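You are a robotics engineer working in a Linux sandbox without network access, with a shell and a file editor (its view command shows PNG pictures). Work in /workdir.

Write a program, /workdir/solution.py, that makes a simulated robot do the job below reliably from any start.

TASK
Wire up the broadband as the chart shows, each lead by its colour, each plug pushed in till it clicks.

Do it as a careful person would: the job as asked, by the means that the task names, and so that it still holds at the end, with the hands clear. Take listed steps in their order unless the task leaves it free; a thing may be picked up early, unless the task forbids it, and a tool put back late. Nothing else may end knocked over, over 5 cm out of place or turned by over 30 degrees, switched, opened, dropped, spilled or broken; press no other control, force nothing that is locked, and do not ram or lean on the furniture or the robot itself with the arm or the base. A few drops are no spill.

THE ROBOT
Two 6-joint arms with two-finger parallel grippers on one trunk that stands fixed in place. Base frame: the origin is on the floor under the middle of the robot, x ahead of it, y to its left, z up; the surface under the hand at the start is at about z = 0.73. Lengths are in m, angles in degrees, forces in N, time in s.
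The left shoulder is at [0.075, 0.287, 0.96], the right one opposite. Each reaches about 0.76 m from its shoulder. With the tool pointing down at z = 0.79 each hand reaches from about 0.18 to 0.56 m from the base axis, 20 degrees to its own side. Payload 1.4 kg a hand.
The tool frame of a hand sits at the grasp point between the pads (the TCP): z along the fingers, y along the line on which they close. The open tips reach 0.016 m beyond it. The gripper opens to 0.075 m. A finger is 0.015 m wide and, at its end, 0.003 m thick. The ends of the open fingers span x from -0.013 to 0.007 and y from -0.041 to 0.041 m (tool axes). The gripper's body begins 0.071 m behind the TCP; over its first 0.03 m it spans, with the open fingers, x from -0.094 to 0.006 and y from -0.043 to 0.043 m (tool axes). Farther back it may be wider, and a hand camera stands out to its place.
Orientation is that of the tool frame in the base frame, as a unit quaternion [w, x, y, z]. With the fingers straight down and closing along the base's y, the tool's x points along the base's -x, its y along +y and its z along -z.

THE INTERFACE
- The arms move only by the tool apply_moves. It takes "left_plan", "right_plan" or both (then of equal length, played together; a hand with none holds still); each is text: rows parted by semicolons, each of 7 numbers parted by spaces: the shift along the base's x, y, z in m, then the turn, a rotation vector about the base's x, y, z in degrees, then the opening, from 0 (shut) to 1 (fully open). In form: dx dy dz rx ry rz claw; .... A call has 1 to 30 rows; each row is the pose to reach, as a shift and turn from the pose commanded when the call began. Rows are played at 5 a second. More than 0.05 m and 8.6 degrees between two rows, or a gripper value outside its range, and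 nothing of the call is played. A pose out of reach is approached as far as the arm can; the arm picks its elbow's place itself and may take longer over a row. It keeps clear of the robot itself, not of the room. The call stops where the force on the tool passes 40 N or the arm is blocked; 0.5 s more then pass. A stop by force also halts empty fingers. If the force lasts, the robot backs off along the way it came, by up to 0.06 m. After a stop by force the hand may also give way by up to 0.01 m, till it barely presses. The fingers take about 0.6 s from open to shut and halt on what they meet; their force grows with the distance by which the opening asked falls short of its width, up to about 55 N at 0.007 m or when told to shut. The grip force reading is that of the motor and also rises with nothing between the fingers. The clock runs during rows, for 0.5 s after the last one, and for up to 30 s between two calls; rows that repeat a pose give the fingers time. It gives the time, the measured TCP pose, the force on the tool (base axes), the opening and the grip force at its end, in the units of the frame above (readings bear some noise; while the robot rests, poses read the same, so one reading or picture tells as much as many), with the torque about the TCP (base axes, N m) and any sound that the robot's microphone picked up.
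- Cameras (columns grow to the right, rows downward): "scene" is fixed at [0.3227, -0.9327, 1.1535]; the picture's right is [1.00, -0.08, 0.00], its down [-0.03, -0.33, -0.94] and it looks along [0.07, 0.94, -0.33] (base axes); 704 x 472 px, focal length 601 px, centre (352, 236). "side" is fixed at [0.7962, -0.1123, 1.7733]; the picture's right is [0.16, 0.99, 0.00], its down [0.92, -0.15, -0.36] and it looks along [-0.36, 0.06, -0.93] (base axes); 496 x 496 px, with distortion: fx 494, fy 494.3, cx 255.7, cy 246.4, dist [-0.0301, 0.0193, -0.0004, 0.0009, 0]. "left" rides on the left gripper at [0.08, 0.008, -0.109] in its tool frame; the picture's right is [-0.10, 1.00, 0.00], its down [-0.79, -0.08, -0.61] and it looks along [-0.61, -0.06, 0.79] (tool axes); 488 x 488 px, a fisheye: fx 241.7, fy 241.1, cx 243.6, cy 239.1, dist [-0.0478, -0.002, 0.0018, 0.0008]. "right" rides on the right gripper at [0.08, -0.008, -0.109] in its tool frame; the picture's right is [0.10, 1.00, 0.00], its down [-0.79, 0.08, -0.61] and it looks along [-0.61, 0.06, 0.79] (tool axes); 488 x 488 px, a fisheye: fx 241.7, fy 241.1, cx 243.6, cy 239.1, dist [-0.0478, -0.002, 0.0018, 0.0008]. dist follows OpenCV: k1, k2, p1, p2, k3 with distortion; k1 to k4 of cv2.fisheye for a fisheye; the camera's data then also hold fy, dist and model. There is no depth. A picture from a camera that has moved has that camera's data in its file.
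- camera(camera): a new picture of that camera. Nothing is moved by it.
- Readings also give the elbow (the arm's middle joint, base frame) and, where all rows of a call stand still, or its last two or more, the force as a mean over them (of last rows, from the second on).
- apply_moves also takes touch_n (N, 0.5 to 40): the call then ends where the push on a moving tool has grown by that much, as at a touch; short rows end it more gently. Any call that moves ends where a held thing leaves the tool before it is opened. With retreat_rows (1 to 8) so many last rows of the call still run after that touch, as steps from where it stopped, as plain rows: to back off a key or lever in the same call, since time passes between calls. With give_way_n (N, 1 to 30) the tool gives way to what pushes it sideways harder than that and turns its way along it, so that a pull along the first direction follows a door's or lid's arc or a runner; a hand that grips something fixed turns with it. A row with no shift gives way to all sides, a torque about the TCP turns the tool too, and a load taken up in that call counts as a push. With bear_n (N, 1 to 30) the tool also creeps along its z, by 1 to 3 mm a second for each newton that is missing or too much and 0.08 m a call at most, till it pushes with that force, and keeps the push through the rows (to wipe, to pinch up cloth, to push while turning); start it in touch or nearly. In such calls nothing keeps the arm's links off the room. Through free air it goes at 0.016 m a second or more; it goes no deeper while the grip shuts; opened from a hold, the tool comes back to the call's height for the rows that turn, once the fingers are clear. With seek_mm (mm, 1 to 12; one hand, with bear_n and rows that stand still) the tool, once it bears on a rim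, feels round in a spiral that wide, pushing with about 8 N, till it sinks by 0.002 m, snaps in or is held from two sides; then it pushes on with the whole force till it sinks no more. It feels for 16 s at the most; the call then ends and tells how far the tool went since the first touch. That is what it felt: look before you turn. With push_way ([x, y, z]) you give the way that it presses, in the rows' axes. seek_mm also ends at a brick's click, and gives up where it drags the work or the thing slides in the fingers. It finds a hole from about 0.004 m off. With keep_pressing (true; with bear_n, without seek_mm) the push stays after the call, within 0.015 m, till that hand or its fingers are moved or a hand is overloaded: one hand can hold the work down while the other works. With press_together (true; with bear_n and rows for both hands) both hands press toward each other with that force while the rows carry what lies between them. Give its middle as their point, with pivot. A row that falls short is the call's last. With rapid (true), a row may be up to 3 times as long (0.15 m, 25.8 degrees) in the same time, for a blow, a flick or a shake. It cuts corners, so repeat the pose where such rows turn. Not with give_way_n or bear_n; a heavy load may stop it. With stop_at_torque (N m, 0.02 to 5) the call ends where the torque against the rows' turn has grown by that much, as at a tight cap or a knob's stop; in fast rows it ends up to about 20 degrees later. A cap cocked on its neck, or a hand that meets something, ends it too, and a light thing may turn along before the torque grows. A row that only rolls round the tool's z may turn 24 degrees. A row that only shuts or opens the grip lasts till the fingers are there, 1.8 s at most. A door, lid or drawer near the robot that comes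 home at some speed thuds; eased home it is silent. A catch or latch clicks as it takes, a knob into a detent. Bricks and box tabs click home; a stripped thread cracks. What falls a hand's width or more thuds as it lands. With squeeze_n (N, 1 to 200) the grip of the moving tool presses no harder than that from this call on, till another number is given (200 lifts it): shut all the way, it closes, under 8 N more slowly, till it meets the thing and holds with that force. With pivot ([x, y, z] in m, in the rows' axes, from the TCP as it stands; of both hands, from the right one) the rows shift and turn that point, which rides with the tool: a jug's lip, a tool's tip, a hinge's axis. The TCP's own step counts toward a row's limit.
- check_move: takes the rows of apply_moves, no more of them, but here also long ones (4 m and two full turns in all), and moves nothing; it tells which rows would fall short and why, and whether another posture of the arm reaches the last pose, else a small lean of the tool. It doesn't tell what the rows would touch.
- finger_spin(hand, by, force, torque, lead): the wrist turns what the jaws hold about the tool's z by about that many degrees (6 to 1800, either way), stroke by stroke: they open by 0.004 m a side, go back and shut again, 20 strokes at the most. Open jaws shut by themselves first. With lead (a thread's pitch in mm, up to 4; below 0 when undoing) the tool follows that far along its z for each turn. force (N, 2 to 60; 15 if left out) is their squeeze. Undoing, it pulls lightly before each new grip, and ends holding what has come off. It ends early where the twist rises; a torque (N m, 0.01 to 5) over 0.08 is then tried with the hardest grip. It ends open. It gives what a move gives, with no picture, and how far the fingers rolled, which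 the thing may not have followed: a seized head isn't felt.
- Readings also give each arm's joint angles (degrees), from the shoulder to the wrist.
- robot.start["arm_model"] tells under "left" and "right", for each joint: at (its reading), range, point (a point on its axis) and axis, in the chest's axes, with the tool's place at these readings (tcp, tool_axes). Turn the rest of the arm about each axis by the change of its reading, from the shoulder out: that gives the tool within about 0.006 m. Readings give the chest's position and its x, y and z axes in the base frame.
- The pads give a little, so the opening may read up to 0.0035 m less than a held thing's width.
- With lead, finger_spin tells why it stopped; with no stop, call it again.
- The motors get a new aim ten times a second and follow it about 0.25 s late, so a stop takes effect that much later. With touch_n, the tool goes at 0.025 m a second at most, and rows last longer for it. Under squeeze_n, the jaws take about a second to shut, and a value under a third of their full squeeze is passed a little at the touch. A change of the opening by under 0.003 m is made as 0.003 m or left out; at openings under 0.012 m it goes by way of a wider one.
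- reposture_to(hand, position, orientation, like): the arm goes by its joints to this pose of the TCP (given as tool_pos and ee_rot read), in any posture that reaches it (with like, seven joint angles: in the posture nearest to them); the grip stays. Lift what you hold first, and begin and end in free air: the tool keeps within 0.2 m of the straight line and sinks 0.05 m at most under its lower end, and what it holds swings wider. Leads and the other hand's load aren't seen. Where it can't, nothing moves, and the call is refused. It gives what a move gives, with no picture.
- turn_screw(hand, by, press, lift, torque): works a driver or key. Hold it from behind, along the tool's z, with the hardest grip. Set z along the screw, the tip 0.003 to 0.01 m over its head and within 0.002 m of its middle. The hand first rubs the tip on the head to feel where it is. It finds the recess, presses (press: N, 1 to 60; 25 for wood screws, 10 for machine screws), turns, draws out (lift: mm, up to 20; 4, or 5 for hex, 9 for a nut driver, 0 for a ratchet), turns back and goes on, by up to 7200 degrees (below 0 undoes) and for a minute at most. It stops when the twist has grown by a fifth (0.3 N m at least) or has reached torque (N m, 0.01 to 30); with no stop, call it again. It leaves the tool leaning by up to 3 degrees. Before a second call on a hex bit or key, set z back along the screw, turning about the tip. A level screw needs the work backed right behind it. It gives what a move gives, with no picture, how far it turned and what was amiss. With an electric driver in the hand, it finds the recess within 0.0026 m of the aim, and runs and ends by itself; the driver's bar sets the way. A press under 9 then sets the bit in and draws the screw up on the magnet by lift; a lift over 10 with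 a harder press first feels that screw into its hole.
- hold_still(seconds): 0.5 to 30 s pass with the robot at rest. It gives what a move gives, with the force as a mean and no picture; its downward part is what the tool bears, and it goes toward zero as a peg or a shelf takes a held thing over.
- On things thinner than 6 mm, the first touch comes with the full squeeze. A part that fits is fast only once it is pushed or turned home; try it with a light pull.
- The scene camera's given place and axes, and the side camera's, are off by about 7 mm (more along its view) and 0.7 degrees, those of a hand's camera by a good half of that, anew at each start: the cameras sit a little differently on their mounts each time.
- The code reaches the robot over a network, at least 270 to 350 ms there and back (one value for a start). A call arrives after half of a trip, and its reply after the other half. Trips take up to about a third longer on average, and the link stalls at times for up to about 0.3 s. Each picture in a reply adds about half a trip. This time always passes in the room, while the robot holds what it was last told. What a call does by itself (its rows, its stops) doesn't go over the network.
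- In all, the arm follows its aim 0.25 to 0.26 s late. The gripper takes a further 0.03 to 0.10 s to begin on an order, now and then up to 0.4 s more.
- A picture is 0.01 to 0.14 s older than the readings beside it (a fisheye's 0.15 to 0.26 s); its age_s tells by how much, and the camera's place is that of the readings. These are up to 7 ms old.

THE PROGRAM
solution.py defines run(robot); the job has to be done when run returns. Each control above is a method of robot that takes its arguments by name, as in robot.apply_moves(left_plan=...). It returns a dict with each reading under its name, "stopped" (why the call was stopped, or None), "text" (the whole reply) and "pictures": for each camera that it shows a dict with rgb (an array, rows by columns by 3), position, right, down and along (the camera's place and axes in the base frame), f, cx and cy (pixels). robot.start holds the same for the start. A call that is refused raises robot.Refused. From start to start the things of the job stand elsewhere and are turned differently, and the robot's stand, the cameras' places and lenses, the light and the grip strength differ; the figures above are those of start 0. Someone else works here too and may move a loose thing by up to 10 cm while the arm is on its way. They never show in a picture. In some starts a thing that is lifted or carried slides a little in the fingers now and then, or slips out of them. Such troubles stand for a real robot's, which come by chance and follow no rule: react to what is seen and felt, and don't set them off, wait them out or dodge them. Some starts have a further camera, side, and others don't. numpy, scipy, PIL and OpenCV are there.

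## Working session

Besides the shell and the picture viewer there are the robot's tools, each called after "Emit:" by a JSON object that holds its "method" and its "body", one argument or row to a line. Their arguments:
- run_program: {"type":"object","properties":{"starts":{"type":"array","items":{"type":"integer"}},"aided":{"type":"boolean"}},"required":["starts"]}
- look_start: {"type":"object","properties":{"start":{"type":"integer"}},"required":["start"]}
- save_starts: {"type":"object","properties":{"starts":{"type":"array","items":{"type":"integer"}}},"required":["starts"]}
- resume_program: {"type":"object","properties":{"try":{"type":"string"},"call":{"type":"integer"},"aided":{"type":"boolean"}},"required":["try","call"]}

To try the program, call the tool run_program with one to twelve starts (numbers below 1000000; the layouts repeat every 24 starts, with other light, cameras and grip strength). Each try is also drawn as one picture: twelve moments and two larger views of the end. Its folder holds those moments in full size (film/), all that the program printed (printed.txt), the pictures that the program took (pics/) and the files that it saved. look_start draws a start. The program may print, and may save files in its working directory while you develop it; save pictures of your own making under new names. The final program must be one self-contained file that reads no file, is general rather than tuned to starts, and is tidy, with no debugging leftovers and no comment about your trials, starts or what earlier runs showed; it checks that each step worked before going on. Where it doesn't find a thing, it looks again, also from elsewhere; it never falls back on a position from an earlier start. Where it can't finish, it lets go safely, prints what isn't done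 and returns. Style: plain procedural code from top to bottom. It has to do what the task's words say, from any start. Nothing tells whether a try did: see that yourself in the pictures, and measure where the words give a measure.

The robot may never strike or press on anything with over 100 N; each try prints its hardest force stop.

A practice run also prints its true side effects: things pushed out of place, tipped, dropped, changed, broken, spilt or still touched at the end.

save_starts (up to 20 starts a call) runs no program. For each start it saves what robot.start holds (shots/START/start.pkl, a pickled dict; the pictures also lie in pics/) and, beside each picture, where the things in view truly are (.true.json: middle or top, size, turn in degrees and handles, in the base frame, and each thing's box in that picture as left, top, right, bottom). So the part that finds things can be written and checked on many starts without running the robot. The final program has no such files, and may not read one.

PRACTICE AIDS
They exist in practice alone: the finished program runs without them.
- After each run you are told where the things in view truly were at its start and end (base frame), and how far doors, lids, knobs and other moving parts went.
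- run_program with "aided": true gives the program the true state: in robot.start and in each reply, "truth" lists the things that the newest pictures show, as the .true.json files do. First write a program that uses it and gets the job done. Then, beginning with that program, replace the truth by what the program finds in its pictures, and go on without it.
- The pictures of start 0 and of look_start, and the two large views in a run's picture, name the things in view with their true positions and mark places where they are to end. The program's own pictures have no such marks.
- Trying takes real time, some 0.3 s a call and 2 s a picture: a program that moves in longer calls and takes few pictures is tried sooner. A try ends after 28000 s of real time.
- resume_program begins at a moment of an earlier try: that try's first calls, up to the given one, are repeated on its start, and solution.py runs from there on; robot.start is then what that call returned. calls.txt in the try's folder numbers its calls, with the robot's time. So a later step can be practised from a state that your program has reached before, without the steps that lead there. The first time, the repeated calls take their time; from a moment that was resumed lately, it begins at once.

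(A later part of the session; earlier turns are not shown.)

```bash
cd /workdir; cat src/00_head.py src/01_const.py; cat src/60_rig.py
```

```text
"""Wires up the broadband: five leads, ten plugs, each pushed home in the socket that the chart gives it.

Lengths are in mm, angles in degrees and poses are 4 x 4 matrices. The arms' readings are some degrees off, so
every picture of a hand camera is matched with a model of the board that carries the devices, and all aiming
is done in the board's frame: x into the sockets, y to the left, z up, the origin on the table.
"""
import collections
import functools
import itertools
from types import SimpleNamespace

import cv2
import numpy as np
from scipy.ndimage import gaussian_filter1d
from scipy.spatial.transform import Rotation

# The hand, in its tool frame. Of each pair the second entry is the finger on the robot's outer side.
SIDE = {'left': 1, 'right': -1}
LENS_RADIUS = 250
FINGER_TIP = 15.1
FINGER_HEIGHTS = (12, 0, -13, -26, -40, -50, -60)
FINGER_THICKNESS = ((2.63, 4.72, 7.31, 13.0, 18.8, 23.3, 25.2), (3.89, 5.9, 8.39, 13.9, 19.7, 23.7, 23.8))
FINGER_GAP = (0.31, 1.41)
FINGER_FRONT = ((-13.0, 10), (-23.4, -5), (-32.6, -20), (-42.4, -35))
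WRIST_X, WRIST_RADIUS = -41.0, 27.8
HAND_BODY = [[x, y, z] for x in (8, -60) for y in (-48, 48) for z in (-62, -95)]
HAND_WRIST = [[-35, y, z] for y in (-30, 30) for z in (-90, -150)]

BOARD_NEAR = (560, -40, 730)
GRID = 0.5
JOINTS = [0, 1, 3, 4, 5, 6]
PLUG_LEVEL = 7
FULL_OPENING = 75
BENT_ELBOW, TABLE_ELBOW = 28, 46
ROUNDING = 0.4
STIFFNESS = np.array([80, 80, 80, 10, 10, 10])
HAND_BALLS = [[80, 0, -109, 24], [-41, 0, -150, 40], [-41, 0, -230, 50]] + [[x, y, -85, 15] for x in (-8, -45, -80) for y in (-35, 35)]
STAND_FRONT, STAND_TOP, LEFT_BOUND = 205, 90, 500
TABLE_EDGE = -326
CRUISE = 100
BENDS = ((2, 0), (3, -3.5), (3, 3.5), (2, -3.8), (2, 3.8))
TIP_OVER = 55
CLICKS = {'snap', 'click'}
WIGGLES = (0.3, -0.3, 0.45, -0.45)
PLAYS = (16, 9)
PAD_GIVE = 1.0
PITCHES = (36, 39, 42, 33, 45, 30, 48, 51)
TIP_REST = 1.3
LEAST_FIT = {'red': 0.35, 'yellow': 0.35, 'blue': 0.41, 'black': 0.5, 'white': 0.57}
AIMS = (0, 0, 2, -2)
PUSH, HARD_PUSH, PULL = 22, 28, -18
WOOD_TINT = np.array([0.2, 0.15])
CORD_WIDTH = 4.4
SURVEYS = ((385, 0), (440, -50), (350, 30))
INSPECTIONS = ((30, 0), (15, 8), (0, 12), (-10, 18), (-25, 24))
ROUNDS = 70
STEEP_PITCHES = (14, 0, 28, 40)


# ---------------------------------------------------------------- moving and looking

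def read_tool(reading, hand):
    w, x, y, z = reading[hand + '_ee_rot']
    return pose(np.array(reading[hand + '_tool_pos']) * 1000, Rotation.from_quat([x, y, z, w]).as_rotvec(degrees=True))


def read_camera(picture):
    axes = Rotation.from_matrix(np.transpose([picture['right'], picture['down'], picture['along']]))
    return pose(np.array(picture['position']) * 1000, axes.as_rotvec(degrees=True))


def read_width(rig, hand):
    return rig.reading[hand + '_grip_width'] * 1000


def new_rig(robot):
    """All that the program knows of the robot. The errors are the board's pose and both arms' joint offsets."""
    start = robot.start
    return SimpleNamespace(
        robot=robot, reading=start, marks=board_marks(), active=None, seated=set(), sounds=set(),
        models={hand: arm_model(start, hand) for hand in SIDE},
        openings={hand: read_width(SimpleNamespace(reading=start), hand) for hand in SIDE},
        mounts={hand: inverse(read_tool(start, hand)) @ read_camera(start['pictures'][hand]) for hand in SIDE},
        errors=np.zeros(16), doubt=np.diag(np.square([60, 120, 3, 1] + [2, 0.6, 0.8, 2.5, 2, 3] * 2)).astype(float),
        drifts={hand: np.zeros(6) for hand in SIDE}, grounds={hand: np.zeros(3) for hand in SIDE})


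def board_pose(errors):
    return pose(BOARD_NEAR + errors[:3], (0, 0, errors[3]))


def offsets_of(errors, hand):
    return errors[4:10] if hand == 'left' else errors[10:]


def modelled_tool(rig, hand, errors):
    model, angles = rig.models[hand], np.array(rig.reading[hand + '_joint angles'])[JOINTS]
    error = arm_pose(model, angles + offsets_of(errors, hand))[0] @ inverse(arm_pose(model, angles)[0])
    return inverse(board_pose(errors)) @ error @ read_tool(rig.reading, hand)


def tool_now(rig, hand):
    """Where the tool truly is, in the board's frame."""
    return nudged(modelled_tool(rig, hand, rig.errors), rig.drifts[hand])


def reading_for(rig, hand, goal):
    """The pose to be read when the tool is truly at the goal, and the joints' margin there. A stretched arm
    goes unsteadily, so the elbow has to stay bent, most of all for a grip on the table."""
    model = rig.models[hand]
    tool = board_pose(rig.errors) @ nudged(goal, -rig.drifts[hand])
    angles, margin = arm_angles(model, tool, offsets_of(rig.errors, hand))
    error = arm_pose(model, angles + offsets_of(rig.errors, hand))[0] @ inverse(arm_pose(model, angles)[0])
    return inverse(error) @ tool, min(margin, angles[2] - (TABLE_ELBOW if goal[2, 3] < 35 else BENT_ELBOW))


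def learn(rig, hand, tool):
    """Takes a measured pose of the tool into the errors; what they leave unexplained holds for the next moves."""
    errors, noise = rig.errors, np.diag(np.square([1.2, 1.2, 1.2, 0.3, 0.3, 0.3]))
    for _ in range(3):
        modelled = modelled_tool(rig, hand, errors)
        slopes = np.array([difference(modelled_tool(rig, hand, errors + 0.01 * e), modelled) for e in np.eye(16)]).T / 0.01
        news, spread = difference(tool, modelled) + slopes @ (errors - rig.errors), slopes @ rig.doubt @ slopes.T
        surprise = news @ np.linalg.solve(spread + noise, news) / 20
        gain = rig.doubt @ slopes.T @ np.linalg.inv(spread + noise * max(surprise, 1))
        errors = rig.errors + gain @ news
    rig.errors = errors
    rig.doubt = rig.doubt - gain @ slopes @ rig.doubt + np.diag([0] * 4 + [0.001] * 12)
    rig.drifts[hand] = difference(tool, modelled_tool(rig, hand, errors))


def listen(rig, reply):
    """Notes the sounds that a reply tells of."""
    for line in reply['text'].splitlines():
        if line.startswith('heard'):
            rig.sounds |= {sound for sound in CLICKS | {'pop'} if sound in line}
    return reply


def play(rig, hand, steps):
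    """Plays rows of shift and turn at the hand's opening; gives why the call was stopped, if it was."""
    claw, row, rows = np.clip(rig.openings[hand] / FULL_OPENING, 0, 1), np.zeros(6), []
    for step in steps:
        change = step - row
        row = row + change / max(1, np.linalg.norm(change[:3]) / 49, np.linalg.norm(change[3:]) / 8.3)
        rows.append(' '.join('%.5f' % value for value in [*row[:3] / 1000, *row[3:], claw]))
    rig.reading = listen(rig, rig.robot.apply_moves(**{hand + '_plan': ';'.join(rows)}))
    return rig.reading['stopped']


def shift(rig, hand, step, pace=30):
    """Moves the hand by a shift and turn in the robot's axes, at so many mm a row."""
    rows = int(np.clip(np.ceil(max(np.linalg.norm(step[:3]) / pace, np.linalg.norm(step[3:]) / 6)), 1, 28))
    return play(rig, hand, [step * min(row / rows, 1) for row in range(1, rows + 2)])


def move(rig, hand, goal, pace=30):
    """Moves the tool straight to a pose in the board's frame."""
    return shift(rig, hand, difference(reading_for(rig, hand, goal)[0], read_tool(rig.reading, hand)), pace)


def set_grip(rig, hand, opening):
    rig.openings[hand] = opening
    play(rig, hand, np.zeros((2, 6)))


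def snap(rig, hand):
    return prepared(listen(rig, rig.robot.camera(camera=hand))['pictures'][hand])


def look(rig, hand):
    """A picture with its camera's pose in the board's frame, corrected by the board wherever that shows."""
    picture, mount = snap(rig, hand), rig.mounts[hand]
    hidden = hand_mask(picture, hand, mount, read_width(rig, hand))
    prior = tool_now(rig, hand) @ mount
    camera, marks, covariance = track_board(picture, prior, rig.marks, hidden, (8, 3, 2), [3, 3, 3, 0.7, 0.7, 0.7])
    for joint, bend in BENDS:
        if marks >= 6:
            break
        errors = rig.errors.copy()
        offsets_of(errors, hand)[joint] += bend
        other = track_board(picture, modelled_tool(rig, hand, errors) @ mount, rig.marks, hidden, (12, 6, 3, 2), [10, 10, 10, 3, 3, 3])
        if other[1] >= max(marks + 3, 5):
            camera, marks, covariance = other
    if marks >= 3:
        learn(rig, hand, camera @ inverse(mount))
    view = {'picture': picture, 'camera': camera if marks >= 3 else prior, 'marks': marks, 'covariance': covariance,
            'hidden': cv2.dilate(hidden.astype(np.uint8), np.ones((5, 5))) > 0}
    points = np.stack(np.broadcast_arrays(np.linspace(-150, -15, 15)[:, None], prior[1, 3] + np.linspace(-120, 120, 15), 0), -1)
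    pixels = project(picture, view['camera'], points)
    tints = sample(picture['tint'], pixels)[in_view(view, pixels)]
    if len(tints) > 20:
        rig.grounds[hand] = np.median(tints, 0)
    return dict(view, ground=rig.grounds[hand])


def calibrate(rig, hand):
    """Finds how the hand's camera sits on its mount, then where the board is."""
    side, shots = SIDE[hand], []
    for opening in (FULL_OPENING, 45, 15):
        rig.openings[hand] = opening
        shift(rig, hand, difference(pose((335, 190 * side - 30, 850)) @ tilted(0), read_tool(rig.reading, hand)))
        set_grip(rig, hand, opening)
        shots.append((snap(rig, hand), read_width(rig, hand)))
    rig.mounts[hand], share = fit_mount(hand, rig.mounts[hand], shots)
    rig.openings[hand] = FULL_OPENING
    for attempt, (y, z) in enumerate([(150, 900), (80, 920), (220, 920), (150, 950)]):
        shift(rig, hand, difference(pose((420, y * side - 30, z)) @ tilted(30), read_tool(rig.reading, hand)))
        picture, mount = snap(rig, hand), rig.mounts[hand]
        hidden = hand_mask(picture, hand, mount, read_width(rig, hand))
        rough = search_board(picture, read_tool(rig.reading, hand) @ mount, hidden, attempt)
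        camera, marks, _ = track_board(picture, rough, rig.marks, hidden, (12, 6, 3, 2), [30, 30, 30, 5, 5, 5])
        if marks >= 10:
            learn(rig, hand, camera @ inverse(mount))
            return True
    return False
```

```bash
cd /workdir; cat src/70_order.py; head -c 26000 src/80_work.py
```

```text
# ---------------------------------------------------------------- the order of the work

def socket_pose(socket):
    """The pose of a plug that is home in the socket."""
    return pose((BOXES[socket[0]][0] - SEAT, *SOCKETS[socket][1:]))


def cord_between(plug, other):
    """The likely line of a cord, seen from above, from one of its plugs to the other."""
    part = np.linspace(0, 1, 21)[:, None]
    for reach in range(10, 300, 10):
        line = ((1 - part) ** 2 * ((1 + 2 * part) * boot_of(plug) - 3 * part * reach * plug[:2, 0])
                + part ** 2 * ((3 - 2 * part) * boot_of(other) - 3 * (1 - part) * reach * other[:2, 0]))
        if np.linalg.norm(np.diff(line, axis=0), axis=1).sum() > CORD:
            break
    return np.r_[[plug[:2, 3]], line, [other[:2, 3]]]


def towed(plug, other):
    """Where a lying plug comes to rest when its lead's other plug is taken to the given pose."""
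    span = boot_of(plug) - boot_of(other)
    excess = np.linalg.norm(span) - CORD_SPAN
    if excess <= 0:
        return plug
    turn = (np.degrees(np.arctan2(span[1], span[0])) - heading_of(plug) + 180) % 360 - 180
    return nudged(plug, np.r_[-excess * unit(span), 0, 0, 0, turn * min(excess / 80, 0.8)], np.r_[boot_of(plug), 0])


def distance_to(line, point):
    legs = np.diff(line, axis=0)
    part = np.clip(((point - line[:-1]) * legs).sum(1) / ((legs * legs).sum(1) + 1e-9), 0, 1)
    return np.linalg.norm(line[:-1] + part[:, None] * legs - point, axis=1).min()


def crossed_legs(line, other):
    """Which legs of the other line the line crosses."""
    def left_of(a, b):
        legs, to = np.diff(a, axis=0)[:, None], b[None] - a[:-1, None]
        return legs[..., 0] * to[..., 1] > legs[..., 1] * to[..., 0]

    return (np.diff(left_of(line, other), axis=1) & np.diff(left_of(other, line), axis=1).T).any(0)


def hindrance(plug, own_cord, socket, cord, moved):
    """How much another cord is in a plug's way: by lying at it, or over its cord so that the two would hook.
    Moved tells for each end of that cord whether it has been laid anew, and so lies on top."""
    doubt = 22 if any(moved) else 8
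    on_top = np.where(np.repeat(moved, (len(cord) - 1) // 2), 1.0, 0.25)
    way = np.array([middle_of(plug)[:2], boot_of(socket_pose(socket)) + [10, 0]])
    costs = []
    for offset in np.array([[0, 0], [1, 0], [-1, 0], [0, 1], [0, -1]]) * doubt:
        over = (crossed_legs(own_cord, cord + offset) * on_top).max()
        hooks = crossed_legs(way, cord + offset).sum() % 2 or crossed_legs(way, cord + offset).any() * 0.3
        costs.append(4 * np.exp(-(distance_to(cord + offset, way[0]) / 24) ** 2) + over * (1.2 * hooks + (0.3 if all(moved) else 0.7)))
    return np.mean(costs)


def first_choices(job, seated):
    """For each lying plug, the cost of the best order that begins with it: cords that lie over plugs, hook and drag."""
    plugs = job.plugs

    @functools.cache
    def lead(socket, home, mate_home):
        ends = []
        for end, done, mate_done in ((socket, home, mate_home), (MATE[socket], mate_home, home)):
            place = socket_pose(end) if done or end not in plugs else plugs[end]
            ends.append(towed(place, socket_pose(MATE[end])) if mate_done and not done and MATE[end] not in seated else place)
        return *ends, cord_between(*ends)

    @functools.cache
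    def between(socket, mate_home, other, moved):
        plug, _, own_cord = lead(socket, False, mate_home)
        return hindrance(plug, own_cord[:15 if mate_home else 20], socket, lead(other, *moved)[2], moved)

    @functools.cache
    def first_end(socket):
        goal, mate, _ = lead(socket, True, False)
        gap = (goal[1, 3] - mate[1, 3]) * np.sign(plugs[socket][1, 3] - mate[1, 3])
        return np.linalg.norm(boot_of(mate) - boot_of(lead(socket, False, False)[1])) / 50 + 5 * np.clip((50 - gap) / 70, 0, 1)

    @functools.cache
    def choices(done):
        costs = {}
        for socket in sorted(set(plugs) - done):
            cost = job.setbacks[socket] * 0.6 ** (len(done) - len(seated)) + (0 if MATE[socket] in done else first_end(socket))
            for colour, (a, b) in CHART.items():
                if colour != COLOUR[socket]:
                    cost += between(socket, MATE[socket] in done, a, (a in done, b in done))
                    if not {a, b} <= done and not {a, b} & (done - seated):
                        cost += max((3 * np.exp(-max(arc, 0) / 250) for arc, other in job.covers.get(socket, []) if other == colour), default=0)
            later = choices(done | {socket})
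            costs[socket] = cost + min((value + 0.15 * (SOCKETS[other][1] * SOCKETS[socket][1] < 0) for other, value in later.items()), default=0)
        return costs

    return choices(frozenset(seated))


# ---------------------------------------------------------------- reach and room

def grasp_pose(plug, pitch, yaw=0):
    """The tool astride a plug's body, with its fingertips level with the plug's underside if that lies flat."""
    lowest = 7 * abs(np.sin(np.radians(pitch))) + FINGER_TIP * np.cos(np.radians(pitch))
    tool = pose(middle_of(plug), (0, 0, heading_of(plug) + yaw)) @ pose((-min(8.5, pitch / 3), 0, 0)) @ tilted(pitch)
    return at_height(tool, lowest)


def at_height(tool, level):
    return pose((0, 0, level - tool[2, 3])) @ tool


def finger_points(width):
    """Points on the outer sides of the fingers, in the tool's frame."""
    return np.array([[7 + part * (0.65 * z - 24), side * (width / 2 + thickness + part * (min(thickness, 4) - thickness)), z]
                     for z, thickness in zip((14, *FINGER_HEIGHTS[1:]), FINGER_THICKNESS[0]) for part in (0, 0.33, 0.67, 1) for side in (1, -1)])


def room_for(rig, hand, tool, width, site=None):
    """The joints' margin at a pose of the tool; below zero also where the hand would meet something fixed
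    or, with a site given, come down on a cord that hangs from a socket."""
    fingers = finger_points(width)
    balls = np.r_[np.c_[fingers, np.ones(len(fingers))], HAND_BALLS]
    middles, radii = carry(tool, balls[:, :3]), balls[:, 3]
    plugs = [np.repeat(socket_pose(socket)[:3, 3], 2) + [-BODY - BOOT, 0, -9, 9, -9, 9] for socket in rig.seated]
    boxes = np.array([box[:6] for box in BOXES.values()] + plugs).reshape(-1, 1, 3, 2)
    gaps = np.linalg.norm(middles - np.clip(middles, boxes[..., 0], boxes[..., 1]), axis=2).min(0)
    stand = (carry(board_pose(rig.errors), middles)[:, 0] - radii < STAND_FRONT) & (middles[:, 2] - radii < STAND_TOP)
    if (gaps < radii).any() or (middles[:, 1] + radii > LEFT_BOUND).any() or stand.any() or (middles[:, 2] < radii - 3).any():
        return -1
    if site:
        low = middles[(middles[:, 2] < 48) & (radii == 1)]
        if map_values(site.table, site.air, on_map(site.table['eye'], low * [1, 1, 0] + [0, 0, 35])[None]).min() < 2:
            return -1
    return reading_for(rig, hand, tool)[1]


def plan_grasp(rig, plug, opening, goal, pitches, site=None, yaw=0):
    """A hand and a pitch with which a lying plug can be taken and brought to the goal; None if there is none."""
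    fallback = None
    for pitch in pitches:
        tool, margins = grasp_pose(plug, pitch, yaw), {}
        for hand in SIDE:
            margin = room_for(rig, hand, tool, opening, site)
            margins[hand] = margin if margin < 3 else min(margin, room_for(rig, hand, goal @ inverse(plug) @ tool, 15))
        hand = max(SIDE, key=lambda hand: margins[hand] + 10 * (hand == rig.active and margins[hand] > 8))
        if margins[hand] > 8:
            return hand, pitch
        if margins[hand] > 3 and not fallback:
            fallback = hand, pitch
    return fallback


def rise(rig, hand, level=CRUISE):
    tool = tool_now(rig, hand)
    if tool[2, 3] < level - 15:
        move(rig, hand, at_height(tool, level), pace=20)
    tool = tool_now(rig, hand)
    if tool[0, 3] > 30 and tool[2, 3] < 170:
        move(rig, hand, pose((-25 - tool[0, 3], 0, 0)) @ tool)


def ahead_of_base(rig, x):
    return x - board_pose(rig.errors)[0, 3]


def park(rig, hand):
    rise(rig, hand, 150)
    move(rig, hand, pose((ahead_of_base(rig, 350), 370 * SIDE[hand], 220)) @ tilted(15), pace=48)


def take_turn(rig, hand):
    """Gives the room over the table to this hand."""
    if rig.active not in (None, hand):
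        park(rig, rig.active)
    rig.active = hand


def look_from(rig, hand, tool, opening):
    """Takes a hand to a pose well over the table and looks."""
    take_turn(rig, hand)
    rise(rig, hand)
    rig.openings[hand] = opening
    rig.drifts[hand] *= np.exp(-np.square(difference(tool, tool_now(rig, hand)) / np.repeat([250, 50], 3)).sum())
    move(rig, hand, tool, pace=45)
    return look(rig, hand)


# ---------------------------------------------------------------- finding the plugs

def apart(plug, other):
    return np.linalg.norm((middle_of(plug) - middle_of(other))[:2])


def sightings(rig, tables, colour):
    """The plugs of one colour on the maps, but for those that are home: score, pose, fits by kind and map."""
    found = []
    for table in tables:
        seated = [on_map(table['eye'], plug_line(socket_pose(socket))) for socket in CHART[colour] if socket in rig.seated]
        for plug, fits in find_plugs(table, colour):
            place = middle_of(plug)[:2]
            if place[1] < LEFT_BOUND and all(distance_to(line, place) > 14 for line in seated):
                found.append((max(fits.values()) - abs(place[1] - table['eye'][1]) / 3000, plug, fits, table))
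    return found


def should_show(table, plug):
    points = middle_of(plug)[:2] + np.array([[[0, 0], [-25, 0], [0, 25], [0, -25]]])
    return map_values(table, table['seen'], points).min() > 0.9


def mismatch(job, socket, plug, fits):
    """How ill a lying plug suits a socket: by its kind if the lead's plugs differ, else by its side."""
    kind = SOCKETS[socket][0]
    if kind == SOCKETS[MATE[socket]][0]:
        return (plug[1, 3] - SOCKETS[socket][1]) ** 2
    return -fits.get(kind, 0) - (socket in job.plugs and apart(plug, job.plugs[socket]) < 15)


def note_plugs(rig, job, tables):
    """Brings the places of the lying plugs, and what lies on them, up to date; gives the sockets whose plugs show."""
    shown = set()
    for colour in dict.fromkeys(COLOUR[socket] for socket in SOCKETS if socket not in rig.seated):
        sockets, found = [socket for socket in CHART[colour] if socket not in rig.seated], []
        known = [(0.2 if any(should_show(table, job.plugs[socket]) for table in tables) else 0.6, job.plugs[socket], {}, None)
                 for socket in sockets if socket in job.plugs]
        for _, plug, fits, table in sorted(sightings(rig, tables, colour) + known, key=lambda seen: -seen[0]):
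            if len(found) < len(sockets) and all(apart(plug, other) > 15 for other, _, _ in found):
                found.append((plug, fits, table))
        chosen = min(itertools.permutations(sockets, len(found)),
                     key=lambda order: sum(mismatch(job, socket, *seen[:2]) for socket, seen in zip(order, found)))
        for socket in sockets:
            job.plugs.pop(socket, None)
        for socket, (plug, _, table) in zip(chosen, found):
            job.plugs[socket] = lying(SOCKETS[socket][0], *middle_of(plug)[:2], heading_of(plug))
            if table:
                job.plugs[socket], cord = with_cord(table, colour, job.plugs[socket])
                job.covers[socket] = covers_of(table, colour, job.plugs[socket], cord)
                shown.add(socket)
    return shown


def mate_of(rig, job, socket):
    """The pose of the plug at the lead's other end, if that is known."""
    return socket_pose(MATE[socket]) if MATE[socket] in rig.seated else job.plugs.get(MATE[socket])


def guess_plug(rig, job, socket, tables):
    """Notes a plug that doesn't show at the end of its cord, or forgets it if that doesn't show either."""
    mate, last, guesses = mate_of(rig, job, socket), job.plugs.pop(socket, None), []
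    for table in tables:
        for x, y, heading in cord_ends(table, COLOUR[socket]):
            plug = pose((x, y, PLUG_LEVEL), (0, 0, heading)) @ pose((BODY + BOOT, 0, 0))
            from_mate = 100 if mate is None else distance_to(np.minimum(on_map(table['eye'], plug_line(mate)), [0, np.inf]), np.array([x, y]))
            at_rim = not should_show(table, plug) and middle_of(plug)[0] < -30
            if from_mate > 50 and y < LEFT_BOUND - 20:
                guesses.append((300 * at_rim + (-from_mate if last is None else apart(plug, last)), plug))
    if guesses:
        job.plugs[socket] = min(guesses, key=lambda guess: guess[0])[1]


def survey(rig, job):
    """Looks the whole table over, each time from somewhat other places."""
    ahead, aside = SURVEYS[job.surveys % len(SURVEYS)]
    job.surveys += 1
    tables = []
    for hand in sorted(SIDE, key=lambda hand: hand != rig.active):
        for y in SIDE[hand] * (np.array([100, 330]) + aside):
            view = look_from(rig, hand, pose((ahead_of_base(rig, ahead), y, 175)) @ tilted(13), FULL_OPENING)
            tables.append(table_map(view, [-170, y], [180, 210], 1.0))
    for socket in sorted(set(SOCKETS) - note_plugs(rig, job, tables) - rig.seated):
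        guess_plug(rig, job, socket, tables)


def inspect(rig, job, socket):
    """Looks down on a socket's plug and notes all that lie there; gives the map and whether that plug shows."""
    for _ in range(3):
        expected = job.plugs[socket]
        x, y, _ = middle_of(expected)
        best, _ = plan_grasp(rig, expected, 25, socket_pose(socket), PITCHES) or ('left' if y > 0 else 'right', None)
        x, y = max(x, ahead_of_base(rig, 270)), min(y, LEFT_BOUND - 70)
        tools = [pose((min(x + ahead, -10), y, 130)) @ tilted(pitch) for ahead, pitch in INSPECTIONS]
        hand, tool = max(itertools.product(sorted(SIDE, key=lambda hand: hand != best), tools),
                         key=lambda choice: min(room_for(rig, *choice, 50), 13))
        table = table_map(look_from(rig, hand, tool, FULL_OPENING), [x - 20, y], [180, 200], 0.8)
        shown = socket in note_plugs(rig, job, [table])
        if not shown:
            guess_plug(rig, job, socket, [table])
        if socket not in job.plugs or apart(job.plugs[socket], expected) < 40:
            break
    return table, shown


# ---------------------------------------------------------------- taking and shifting a plug

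def holds(rig, hand, width):
    return abs(read_width(rig, hand) + PAD_GIVE - width) < 0.8


def set_astride(rig, hand, tool):
    """Comes down to a pose of the tool, always the same way so that the joints' friction stays the same, and grips.
    Stays open where something holds the hand up on the way."""
    for height, slack in ((25, 10), (9, 5)):
        for _ in range(2):
            stopped = move(rig, hand, pose((0, 0, height)) @ tool, pace=20)
            held_up = tool_now(rig, hand)[2, 3] > tool[2, 3] + height + slack
            if stopped or not held_up:
< truncated lines 308-327 >
...if rig.openings[hand] == 0:
        set_grip(rig, hand, read_width(rig, hand) + 13)
    tool = tool_now(rig, hand)
    if tool[2, 3] < 35:
        move(rig, hand, pose((0, 0, 18)) @ tool, pace=15)
        rig.openings[hand] = 40
    move(rig, hand, at_height(pose((-15 * (tool[2, 3] > 35), 0, 0)) @ tool, max(CRUISE, tool[2, 3])), pace=15)


def lay_down(rig, hand, tool):
    """Lowers the held plug till the tool has this pose, and lets go."""
    rise(rig, hand)
    move(rig, hand, at_height(tool, CRUISE), pace=25)
    for height, pace in ((12, 15), (1, 5)):
        move(rig, hand, pose((0, 0, height)) @ tool, pace)
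    let_go(rig, hand)


def steps_round(lengths):
    return [pose((length * np.cos(way), length * np.sin(way), 0)) for length in lengths for way in np.radians(range(0, 360, 30))]


def strain(rig, job, socket, place, arc=0):
    """How far a lead would have to drag its other end if the point so far behind this socket's plug were at a place."""
    mate = mate_of(rig, job, socket)
    return 0 if mate is None else max(np.linalg.norm(place - boot_of(mate)) + 0.8 * arc - CORD_SPAN, 0)


def room_along(site, layer, hold, step, width):
    """The least distance on the way of fingers that grip at a place and make a step."""
    parts = np.linspace(0, 1, int(np.linalg.norm(step[:3, 3]) / 4) + 2)[1:, None, None]
    points = carry(hold, [[-BODY / 2, across * width / 2, 0] for across in (-1, 0, 1)]) + parts * step[:3, 3]
    return map_values(site.table, layer, points).min()


def hook_on(job, socket, site):
    """How far behind a plug a lead lies on its cord that it would hook on its way and that is too far off to stay hooked."""
    own, hooks = [SOCKETS[end][1] for end in CHART[COLOUR[socket]]], []
    way = drawn_on(site.table, [middle_of(site.plug)[:2], boot_of(socket_pose(socket))], 6)
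    for arc, colour in job.covers.get(socket, []):
        other = [SOCKETS[end][1] for end in CHART[colour]]
        if arc < 170 and max(min(own) - max(other), min(other) - max(own)) > 80 and (way & site.masks[colour]).any():
            hooks.append(max(arc, 1))
    return max(hooks, default=0)


def way_out(rig, job, socket, hand, tool, site):
    """The shift along the table that takes a gripped plug out from under other cords before it is lifted."""
    plug, (width, _, nose, *_) = job.plugs[socket], PLUGS[SOCKETS[socket][0]]

    def worth(step):
        return (min(room_about(site, site.room, step @ plug, -BODY, nose, width), 9) - np.linalg.norm(step[:3, 3]) / 12
                - strain(rig, job, socket, boot_of(step @ plug)) / 5 - 6 * (room_along(site, site.room, plug, step, width + 6) < 2))

    return next(step for step in sorted([np.eye(4)] + steps_round((15, 28, 42)), key=lambda step: -worth(step))
                if not step[:3, 3].any() or room_for(rig, hand, step @ tool, width, site) > 1)


def grips_for(rig, site, kind, least_arc):
    """Places to grip a plug or its cord: pose, thickness, height of the fingertips, how far behind the boot, and a cost."""
    plug, width = site.plug, PLUGS[kind][0]
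    grips = [(plug, width, 0, 0, 0), (plug, width, 5.5, 0, 2), (plug @ pose((-24, 0, 0)), 7, 0, 0, 2), (plug @ pose((17, 0, 0)), width, 0, 0, 3)]
    grips += [(lying(kind, *site.cord[index]), CORD_WIDTH, 0, 5 * index, 3 + index / 4) for index in range(3, len(site.cord), 2)]
    return [(hold, thickness, lift, arc, cost) for hold, thickness, lift, arc, cost in grips if arc >= least_arc
            and any(plan_grasp(rig, hold, thickness + PLAYS[1] + 2, hold, STEEP_PITCHES, site, yaw) for yaw in (0, 180))]


def shifts(rig, job, socket, site, least_arc):
    """Ways to shift a plug along the table, the best first: where to grip, how thick it is there, how high to keep the
    fingertips, where to take that place, and where the plug then lies. With a least arc it is pulled out that far by its cord."""
    plug, kind, options = site.plug, SOCKETS[socket][0], []
    width, _, nose, *_ = PLUGS[kind]
    on_top = all(arc > 110 for arc, _ in job.covers.get(socket, []))
    for hold, thickness, lift, arc, cost in grips_for(rig, site, kind, least_arc):
        free = room_about(site, site.high_room if lift else site.room, hold, -BODY / 2 - 9, -BODY / 2 + 9, thickness + PLAYS[1] + 8)
        covered = lift and room_about(site, site.room, plug, -BODY, 0, width - 4) < 1
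        cost += 25 * (free < 1 or covered) - min(free, 6) / 2 + sum(15 for miss in job.misses if apart(hold, miss) < 12)
        height, hindrances = (22, site.air) if on_top and not arc else (min(4 + arc / 8, 12), site.high_room)
        for step in steps_round((25, 45, 70, 100, 140)[:4 + bool(arc)]):
            goal, length = step @ hold, np.linalg.norm(step[:3, 3])
            if not arc:
                turn = np.clip(np.clip(heading_of(hold), -25, 25) - heading_of(hold), -90, 90)
                goal = lying(kind, *middle_of(goal)[:2], heading_of(hold) + turn)
                spot = goal @ inverse(hold) @ plug
                pull = strain(rig, job, socket, boot_of(spot))
            elif step[:2, 3] @ hold[:2, 0] < -0.4 * length and apart(plug, goal) > arc + 35:
                spot = trailing(kind, middle_of(goal) + (arc + 25) * unit(middle_of(plug) - middle_of(goal)), middle_of(goal))
                pull = strain(rig, job, socket, middle_of(goal)[:2], arc)
            else:
                continue
            crossing = room_along(site, hindrances, hold, step, thickness + 6) < 2
            gain = min(room_about(site, site.room, spot, -BODY - 4, nose, width + PLAYS[1] + 8), 14)
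            short = max(least_arc + 50 - apart(plug, spot), 0) * bool(least_arc) + 30 * (not should_show(site.table, spot))
            short += max(middle_of(spot)[0] + 70, TABLE_EDGE + 60 - middle_of(spot)[0], 0)
            worth = 1.5 * gain - 20 * (gain < 1) - abs(length - 25 * job.visits[socket]) / 15 - (6 if arc else 14) * crossing - pull / 3 - short / 4 - cost
            options.append((worth, hold, thickness, lift, pose((0, 0, height)) @ goal, spot))
    return [option[1:] for option in sorted(options, key=lambda option: -option[0])]


def plan_shift(rig, socket, site, options):
    """The first of the ways to shift a plug that a hand can go; if possible one to where the plug can then be taken,
    best of all even if its cord turns it back."""
    kind = SOCKETS[socket][0]

    def workable(plug):
        return plan_grasp(rig, plug, PLUGS[kind][0] + PLAYS[1], socket_pose(socket), (36, 45), site)

    best = (option for option in options[:40] if workable(option[4]) and workable(trailing(kind, middle_of(option[4]), site.cord[:10][-1])))
    good = (option for option in options[:150] if workable(option[4]))
    for hold, thickness, lift, goal, spot in itertools.chain(best, good, options[:400]):
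        for yaw in (0, 180):
            plan = plan_grasp(rig, hold, thickness + PLAYS[1] + 2, goal, STEEP_PITCHES, site, yaw)
            if plan:
                tool = pose((0, 0, lift)) @ grasp_pose(hold, plan[1], yaw)
                return plan[0], hold, thickness + PLAYS[1] + 2, tool, goal @ inverse(hold) @ tool, spot
    return None


def shift_plug(rig, job, socket, site, least_arc):
    """Shifts a plug that is covered, hemmed in or out of reach to where it can be taken; gives how that ended."""
    plan = plan_shift(rig, socket, site, shifts(rig, job, socket, site, least_arc))
    if not plan:
        return 'out of reach'
    hand, hold, opening, tool, goal, spot = plan
    look_from(rig, hand, at_height(tool, CRUISE), opening)
    gripped = set_astride(rig, hand, tool) and read_width(rig, hand) > 0.8
    if gripped:
        move(rig, hand, at_height(tool, goal[2, 3]))
        stopped = move(rig, hand, goal, pace=10)
        lag = difference(reading_for(rig, hand, goal)[0], read_tool(rig.reading, hand))
        if np.linalg.norm(lag[:2]) > 10 and not stopped:
            shift(rig, hand, -lag, pace=10)
        move(rig, hand, at_height(tool_now(rig, hand), tool[2, 3] + 2), pace=8)
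        job.plugs[socket], job.covers[socket] = spot, []
    else:
        job.misses.append(hold)
    let_go(rig, hand)
    return 'shifted' if gripped else 'not gripped'


def tip_over(rig, job, socket, site):
    """Lays a plug that stands on its narrow side flat, each time the other way round; gives how that ended."""
    plug, (width, height, *_) = job.plugs[socket], PLUGS[SOCKETS[socket][0]]
    for turn in np.array([TIP_OVER, -TIP_OVER]) * (-1) ** job.outcomes[socket].count('tipped'):
        goal = pose((0, 0, 7)) @ plug @ pose(turn=(turn, 0, 0))
        plan = plan_grasp(rig, plug, width + PLAYS[1], goal, STEEP_PITCHES, site)
        if plan:
            break
    else:
        return shift_plug(rig, job, socket, site, 0)
    hand, tool = plan[0], grasp_pose(plug, plan[1])
    look_from(rig, hand, at_height(tool, CRUISE), width + PLAYS[1])
    gripped = set_astride(rig, hand, tool) and holds(rig, hand, height)
    if gripped:
        tipped = goal @ inverse(plug) @ tool
        for step in (pose((0, 0, 20)) @ tool, pose((0, 0, 14)) @ tipped, tipped):
            move(rig, hand, step, pace=8)
        set_grip(rig, hand, height + 5)
        move(rig, hand, pose((0, 0, 4)) @ tipped @ pose((0, 0, -30)), pace=8)
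    let_go(rig, hand)
    return 'tipped' if gripped else 'not gripped'


# ---------------------------------------------------------------- pushing home

def press(rig, hand, socket, step, force, wiggle=0):
    """Moves the held plug by the step, pushes it straight ahead (below zero: pulls) with up to the force and eases off.
    With a wiggle (N m) it rocks the plug all round meanwhile, which frees one that is wedged. The joints are springs,
    so each is led beyond its place by just what its share of the load bends it. Gives whether a click was heard."""
    model, angles = rig.models[hand], np.array(rig.reading[hand + '_joint angles'])[JOINTS]
    tool, axes = tool_now(rig, hand), board_pose(rig.errors)[:3, :3]
    slopes = arm_pose(model, angles + offsets_of(rig.errors, hand))[1]
    lever = axes @ (socket_pose(socket)[:3, 3] - tool[:3, 3])
    per_newton = np.sign(force) * (np.degrees(slopes[:3]).T @ axes[:, 0] + slopes[3:].T @ np.cross(lever, axes[:, 0])) / 1000
    here, start, top = reading_for(rig, hand, tool)[0], arm_pose(model, angles)[0], abs(force)
    ahead, aside = (difference(reading_for(rig, hand, pose(part * np.array(step)) @ tool)[0], here)[:3] for part in ([1, 0, 0], [0, 1, 1]))
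    rising = np.r_[0, 0, 0.5, 1, 2, 3, np.arange(4.5, top, 2.5), top]
    if wiggle:
        rising = np.r_[np.linspace(0, 0.65, 6), np.linspace(0.7, 1, 14)] * top
    rows = []
    for row, push in enumerate(np.r_[rising, np.arange(top - 3.7, 0, -3.7), 0, 0]):
        rocking = wiggle * (5 < row < len(rising)) * axes @ [0, np.cos(row), np.sin(row)]
        bends = np.degrees((push * per_newton + slopes[3:].T @ rocking) / STIFFNESS)
        rows.append(difference(pose(aside + ahead * min((row + 1) / 10, 1)) @ arm_pose(model, angles + bends)[0], start))
    rig.sounds -= CLICKS
    if play(rig, hand, rows):
        play(rig, hand, np.zeros((5, 6)))
    return bool(rig.sounds & CLICKS)


def nose_at(rig, hand, socket, held):
    """Where the held plug's tip is, from the middle of the socket's mouth."""
    return carry(inverse(socket_pose(socket)) @ tool_now(rig, hand) @ held, [PLUGS[SOCKETS[socket][0]][2] - SEAT, 0, 0])


def press_home(rig, hand, socket, held, step):
    """Pushes the held plug in by the step, then harder and with a wiggle while its nose is in the mouth; gives whether it clicked."""
    if press(rig, hand, socket, step, PUSH):
        return True
    for wiggle in WIGGLES:
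        if press(rig, hand, socket, [0, 0, 0], HARD_PUSH, wiggle):
            return True
        if nose_at(rig, hand, socket, held)[0] < 2 or not holds(rig, hand, PLUGS[SOCKETS[socket][0]][0]):
            break
    return False


def push_home(rig, hand, socket, held):
    """Brings the held plug before its socket, aims and pushes; again a little off the aim if it misses the mouth.
    Gives 'clicked', 'wedged' if it goes neither in nor out, or 'no click'."""
    kind, home = SOCKETS[socket][0], socket_pose(socket)
    width, _, nose, *_ = PLUGS[kind]

    def tool_at(gap, up=0, dip=0):
        return home @ pose((SEAT - nose - gap, 0, up), (0, dip, 0)) @ inverse(held)

    far = next((gap for gap in (35, 50, 65, 80) if room_for(rig, hand, at_height(tool_at(gap, 0, 20), CRUISE), width) > 0), 95)
    over = at_height(tool_at(far, 0, 20), CRUISE)
    for x in sorted({min(over[0, 3], -40), over[0, 3]}):
        if move(rig, hand, pose((x - over[0, 3], 0, 0)) @ over, pace=25):
            return 'no click'
    gripped = held
    for attempt, up in enumerate(AIMS):
        if move(rig, hand, tool_at(far, -3, 20), pace=15) or not holds(rig, hand, width):
            return 'no click'
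        view = look(rig, hand)
        tool = tool_now(rig, hand)
        fitted, score = fit_held(view, kind, tool @ gripped, 0.4 if attempt else 0.8)
        change = inverse(tool @ gripped) @ fitted
        slipped = score > 4 and (attempt or abs(carry(change, [nose, 0, 0])[2]) > 1.6 or abs(turn_of(change)[1]) > 3.5)
        held = gripped @ change if slipped else gripped
        if room_for(rig, hand, tool_at(SEAT - nose), width) < 0:
            return 'no click'
        for gap in (16, 10, 6, 3.5):
            if move(rig, hand, tool_at(gap, up), pace=15):
                return 'no click'
            if gap < 16:
                look(rig, hand)
                miss = nose_at(rig, hand, socket, held) - [0, 0, up]
                if gap < 10 and np.linalg.norm(miss[1:]) < 0.9:
                    break
        if miss[0] < -12 or np.linalg.norm(miss[1:]) > 5:
            continue
        if press_home(rig, hand, socket, held, [nose - SEAT, 0, 0] - miss):
            return 'clicked'
        depth = nose_at(rig, hand, socket, held)[0]
        if depth > 2:
            press(rig, hand, socket, [-depth - 5, 0, 0], PULL, WIGGLES[0])
            if nose_at(rig, hand, socket, held)[0] > 2:
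                return 'wedged'
        if depth > nose - 3.5 and attempt:
            break
    move(rig, hand, tool_at(35), pace=15)
    return 'no click'


def stands_out(view, socket):
    """How far out of its socket a plug seems to stand, and how plainly it shows."""
    steps = np.outer(np.arange(-9, 3.1, 0.25), [1, 0, 0])
    plug, score = fit_from_behind(view, SOCKETS[socket][0], socket_pose(socket), steps, 0.2)
    return socket_pose(socket)[0, 3] - plug[0, 3], score


def is_home(rig, job, socket, clicked=True):
    """Looks at a socket from where its plug was pushed in. Unless that has clicked and is plainly home, it is
    gripped anew and pressed."""
    hand, tool = job.pushed[socket]
    width = PLUGS[SOCKETS[socket][0]][0]
    for tries_left in (2, 1, 0):
        view = look_from(rig, hand, at_height(pose((-15, 0, 0)) @ tool, CRUISE), width + PLAYS[0])
        out, plainness = st
```

```bash
cd /workdir; sed -n 200,240p src/80_work.py; echo ......; sed -n 480,640p src/80_work.py
```

```text
    return abs(read_width(rig, hand) + PAD_GIVE - width) < 0.8


def set_astride(rig, hand, tool):
    """Comes down to a pose of the tool, always the same way so that the joints' friction stays the same, and grips.
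    Stays open where something holds the hand up on the way."""
    for height, slack in ((25, 10), (9, 5)):
        for _ in range(2):
            stopped = move(rig, hand, pose((0, 0, height)) @ tool, pace=20)
            held_up = tool_now(rig, hand)[2, 3] > tool[2, 3] + height + slack
            if stopped or not held_up:
                break
        if held_up:
            return False
    move(rig, hand, pose((0, 0, -1.5)) @ tool, pace=4)
    set_grip(rig, hand, 0)
    return True


def seat_in_hand(rig, hand, plug):
    """The pose in the tool's frame of a plug that has just been gripped with the fingertips on the table."""
    tool = tool_now(rig, hand)
    tool[2, 3] -= np.clip(carry(tool, [[7, 0, FINGER_TIP], [-8, 0, FINGER_TIP]])[:, 2].min() - TIP_REST, -3, 1)
    held = inverse(tool) @ plug
    pitch = np.degrees(np.arctan2(-tool[:2, 2] @ unit(tool[:2, 0]), -tool[2, 2]))
    return pose((held[0, 3], 0, held[2, 3])) @ inverse(tilted(pitch))


def let_go(rig, hand):
    """Opens and goes up. Off the table the fingers open wider on the way, so that nothing stays hanging on them."""
    if rig.openings[hand] == 0:
        set_grip(rig, hand, read_width(rig, hand) + 13)
    tool = tool_now(rig, hand)
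    if tool[2, 3] < 35:
        move(rig, hand, pose((0, 0, 18)) @ tool, pace=15)
        rig.openings[hand] = 40
    move(rig, hand, at_height(pose((-15 * (tool[2, 3] > 35), 0, 0)) @ tool, max(CRUISE, tool[2, 3])), pace=15)


def lay_down(rig, hand, tool):
    """Lowers the held plug till the tool has this pose, and lets go."""
......
        if depth > nose - 3.5 and attempt:
            break
    move(rig, hand, tool_at(35), pace=15)
    return 'no click'


def stands_out(view, socket):
    """How far out of its socket a plug seems to stand, and how plainly it shows."""
    steps = np.outer(np.arange(-9, 3.1, 0.25), [1, 0, 0])
    plug, score = fit_from_behind(view, SOCKETS[socket][0], socket_pose(socket), steps, 0.2)
    return socket_pose(socket)[0, 3] - plug[0, 3], score


def is_home(rig, job, socket, clicked=True):
    """Looks at a socket from where its plug was pushed in. Unless that has clicked and is plainly home, it is
    gripped anew and pressed."""
    hand, tool = job.pushed[socket]
    width = PLUGS[SOCKETS[socket][0]][0]
    for tries_left in (2, 1, 0):
        view = look_from(rig, hand, at_height(pose((-15, 0, 0)) @ tool, CRUISE), width + PLAYS[0])
        out, plainness = stands_out(view, socket)
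        if clicked and out < 4.6 - 1.6 * tries_left and plainness > 2.3 or not tries_left:
            return out < (4.5 if clicked else 2)
        out *= plainness > 3.7
        grip = pose((-out, 0, 0)) @ tool
        there = set_astride(rig, hand, pose((0, 0, 1.5)) @ grip) and holds(rig, hand, width)
        home = there and press_home(rig, hand, socket, inverse(tool) @ socket_pose(socket), [out, 0, 0])
        let_go(rig, hand)
        if not there:
            return clicked and 'pop' not in rig.sounds and (plainness > 1.5 or view['marks'] < 6)
        if home:
            return True


# ---------------------------------------------------------------- the job

def take_plug(rig, job, socket, hand, pitch, opening):
    """Looks once more whether a plug still lies where it lay, and grips it; gives 'gripped' or what went wrong."""
    plug, kind, colour, mate = job.plugs[socket], SOCKETS[socket][0], COLOUR[socket], MATE[socket]
    view = look_from(rig, hand, at_height(grasp_pose(plug, pitch), CRUISE), opening)
    score, fresh = refit_plug(table_map(view, middle_of(plug), [80, 80], 0.7), colour, kind, plug, 22)
    if score < LEAST_FIT[colour] - 0.1 and job.visits[socket] % 2:
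        return 'moved'
    offset = (middle_of(fresh) - middle_of(plug)) * (score > 0.55)
    plug = job.plugs[socket] = fresh if np.linalg.norm(offset) > 5 else pose(offset / 2) @ plug
    if set_astride(rig, hand, grasp_pose(plug, pitch)) and holds(rig, hand, PLUGS[kind][0]):
        return 'gripped'
    outcome = 'on its side' if any(holds(rig, hand, PLUGS[SOCKETS[end][0]][1]) for end in (socket, mate)) else 'not gripped'
    if mate in job.plugs and holds(rig, hand, PLUGS[SOCKETS[mate][0]][0]):
        job.plugs[socket], job.plugs[mate], outcome = job.plugs[mate], plug, 'mistaken'
    let_go(rig, hand)
    return outcome


def wire(rig, job, socket, table, shown):
    """One try at bringing a socket's plug home, or first to where it can be taken; gives how it ended."""
    plug, width, mate = job.plugs[socket], PLUGS[SOCKETS[socket][0]][0], MATE[socket]
    site = site_of(table, socket, job.plugs, rig.seated)
    job.visits[socket] += 1
    if not shown or on_board(carry(plug, [PLUGS[SOCKETS[socket][0]][2] + 2, 0, 0])):
        return 'shifted' if shift_plug(rig, job, socket, site, 40) == 'shifted' else 'lost'
    past = job.outcomes[socket]
    if past[-1:] == ['on its side']:
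        return tip_over(rig, job, socket, site)
    plays = [play for play in PLAYS if room_about(site, site.room, plug, -BODY + 1, -5, width + play + 8) > 1]
    for opening in width + np.array(plays or PLAYS[1:]):
        plan = plan_grasp(rig, plug, opening, socket_pose(socket), PITCHES, site)
        if plan:
            break
    hook = hook_on(job, socket, site) * (job.visits[socket] < 4)
    stuck = sum(outcome in ('no click', 'not gripped', 'moved') for outcome in past[-3:]) == 3
    if not plan or stuck or (not plays or hook) and job.visits[socket] % 4:
        outcome = shift_plug(rig, job, socket, site, hook and hook + 15)
        if not plan or outcome != 'out of reach':
            return outcome
    hand, pitch = plan
    outcome = take_plug(rig, job, socket, hand, pitch, opening)
    if outcome != 'gripped':
        return outcome
    plug = job.plugs[socket]
    tool, held = grasp_pose(plug, pitch), seat_in_hand(rig, hand, plug)
    step = way_out(rig, job, socket, hand, tool, site)
    if step[:3, 3].any():
        move(rig, hand, pose((0, 0, 4)) @ step @ tool, pace=10)
    job.plugs[socket] = step @ plug
    rise(rig, hand)
    outcome = push_home(rig, hand, socket, held)
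    if outcome == 'no click' and read_width(rig, hand) > 3:
        lay_down(rig, hand, step @ tool)
        return 'no click'
    job.pushed[socket] = hand, socket_pose(socket) @ inverse(held)
    let_go(rig, hand)
    del job.plugs[socket]
    if not is_home(rig, job, socket, outcome == 'clicked'):
        return 'lost'
    rig.seated.add(socket)
    if mate in job.plugs:
        job.plugs[mate] = towed(job.plugs[mate], socket_pose(socket))
    return 'home'


def work(rig, job):
    """Wires plug after plug, always the one that is best done next by the latest look, and checks them all at the end."""
    outcome = None
    for _ in range(ROUNDS):
        if len(rig.seated) == len(SOCKETS) or 'pop' in rig.sounds:
            for socket in sorted(rig.seated, key=lambda socket: (job.pushed[socket][0] != rig.active, SOCKETS[socket][1])):
                if not is_home(rig, job, socket):
                    rig.seated.remove(socket)
                    outcome = 'lost'
            rig.sounds.clear()
        if len(rig.seated) == len(SOCKETS):
            return
        if outcome == 'lost' or not job.plugs:
            if job.surveys == 3 * len(SURVEYS):
                return
            survey(rig, job)
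        costs = first_choices(job, rig.seated)
        if not costs:
            continue
        socket = min(costs, key=costs.get)
        table, shown = inspect(rig, job, socket)
        costs = first_choices(job, rig.seated)
        if socket not in costs:
            outcome = 'lost'
        elif costs[socket] > min(costs.values()) + 1 and outcome != 'put off':
            outcome = 'put off'
        else:
            outcome = wire(rig, job, socket, table, shown)
            job.outcomes[socket].append(outcome)
        job.setbacks[socket] += 2 * (outcome in ('lost', 'no click', 'not gripped', 'out of reach') or not shown)


def run(robot):
    rig = new_rig(robot)
    job = SimpleNamespace(plugs={}, covers={}, pushed={}, misses=[], setbacks=collections.Counter(), visits=collections.Counter(), surveys=0,
                          outcomes=collections.defaultdict(list))
    try:
        found = []
        for hand in ('right', 'left'):
            take_turn(rig, hand)
            found.append(calibrate(rig, hand))
        if any(found):
            work(rig, job)
        else:
            print('The board with the devices was not found.')
    except robot.Refused as refusal:
        print('The robot refused a call:', refusal)
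        tool = tool_now(rig, rig.active)
        if rig.openings[rig.active] == 0 and tool[0, 3] < -70:
            move(rig, rig.active, at_height(tool, 18), pace=10)
        let_go(rig, rig.active)
    park(rig, rig.active)
    for device, label in SOCKETS:
        if (device, label) not in rig.seated:
            print('Not done: the %s lead is not plugged in at %s %s.' % (COLOUR[device, label], device, label))
```

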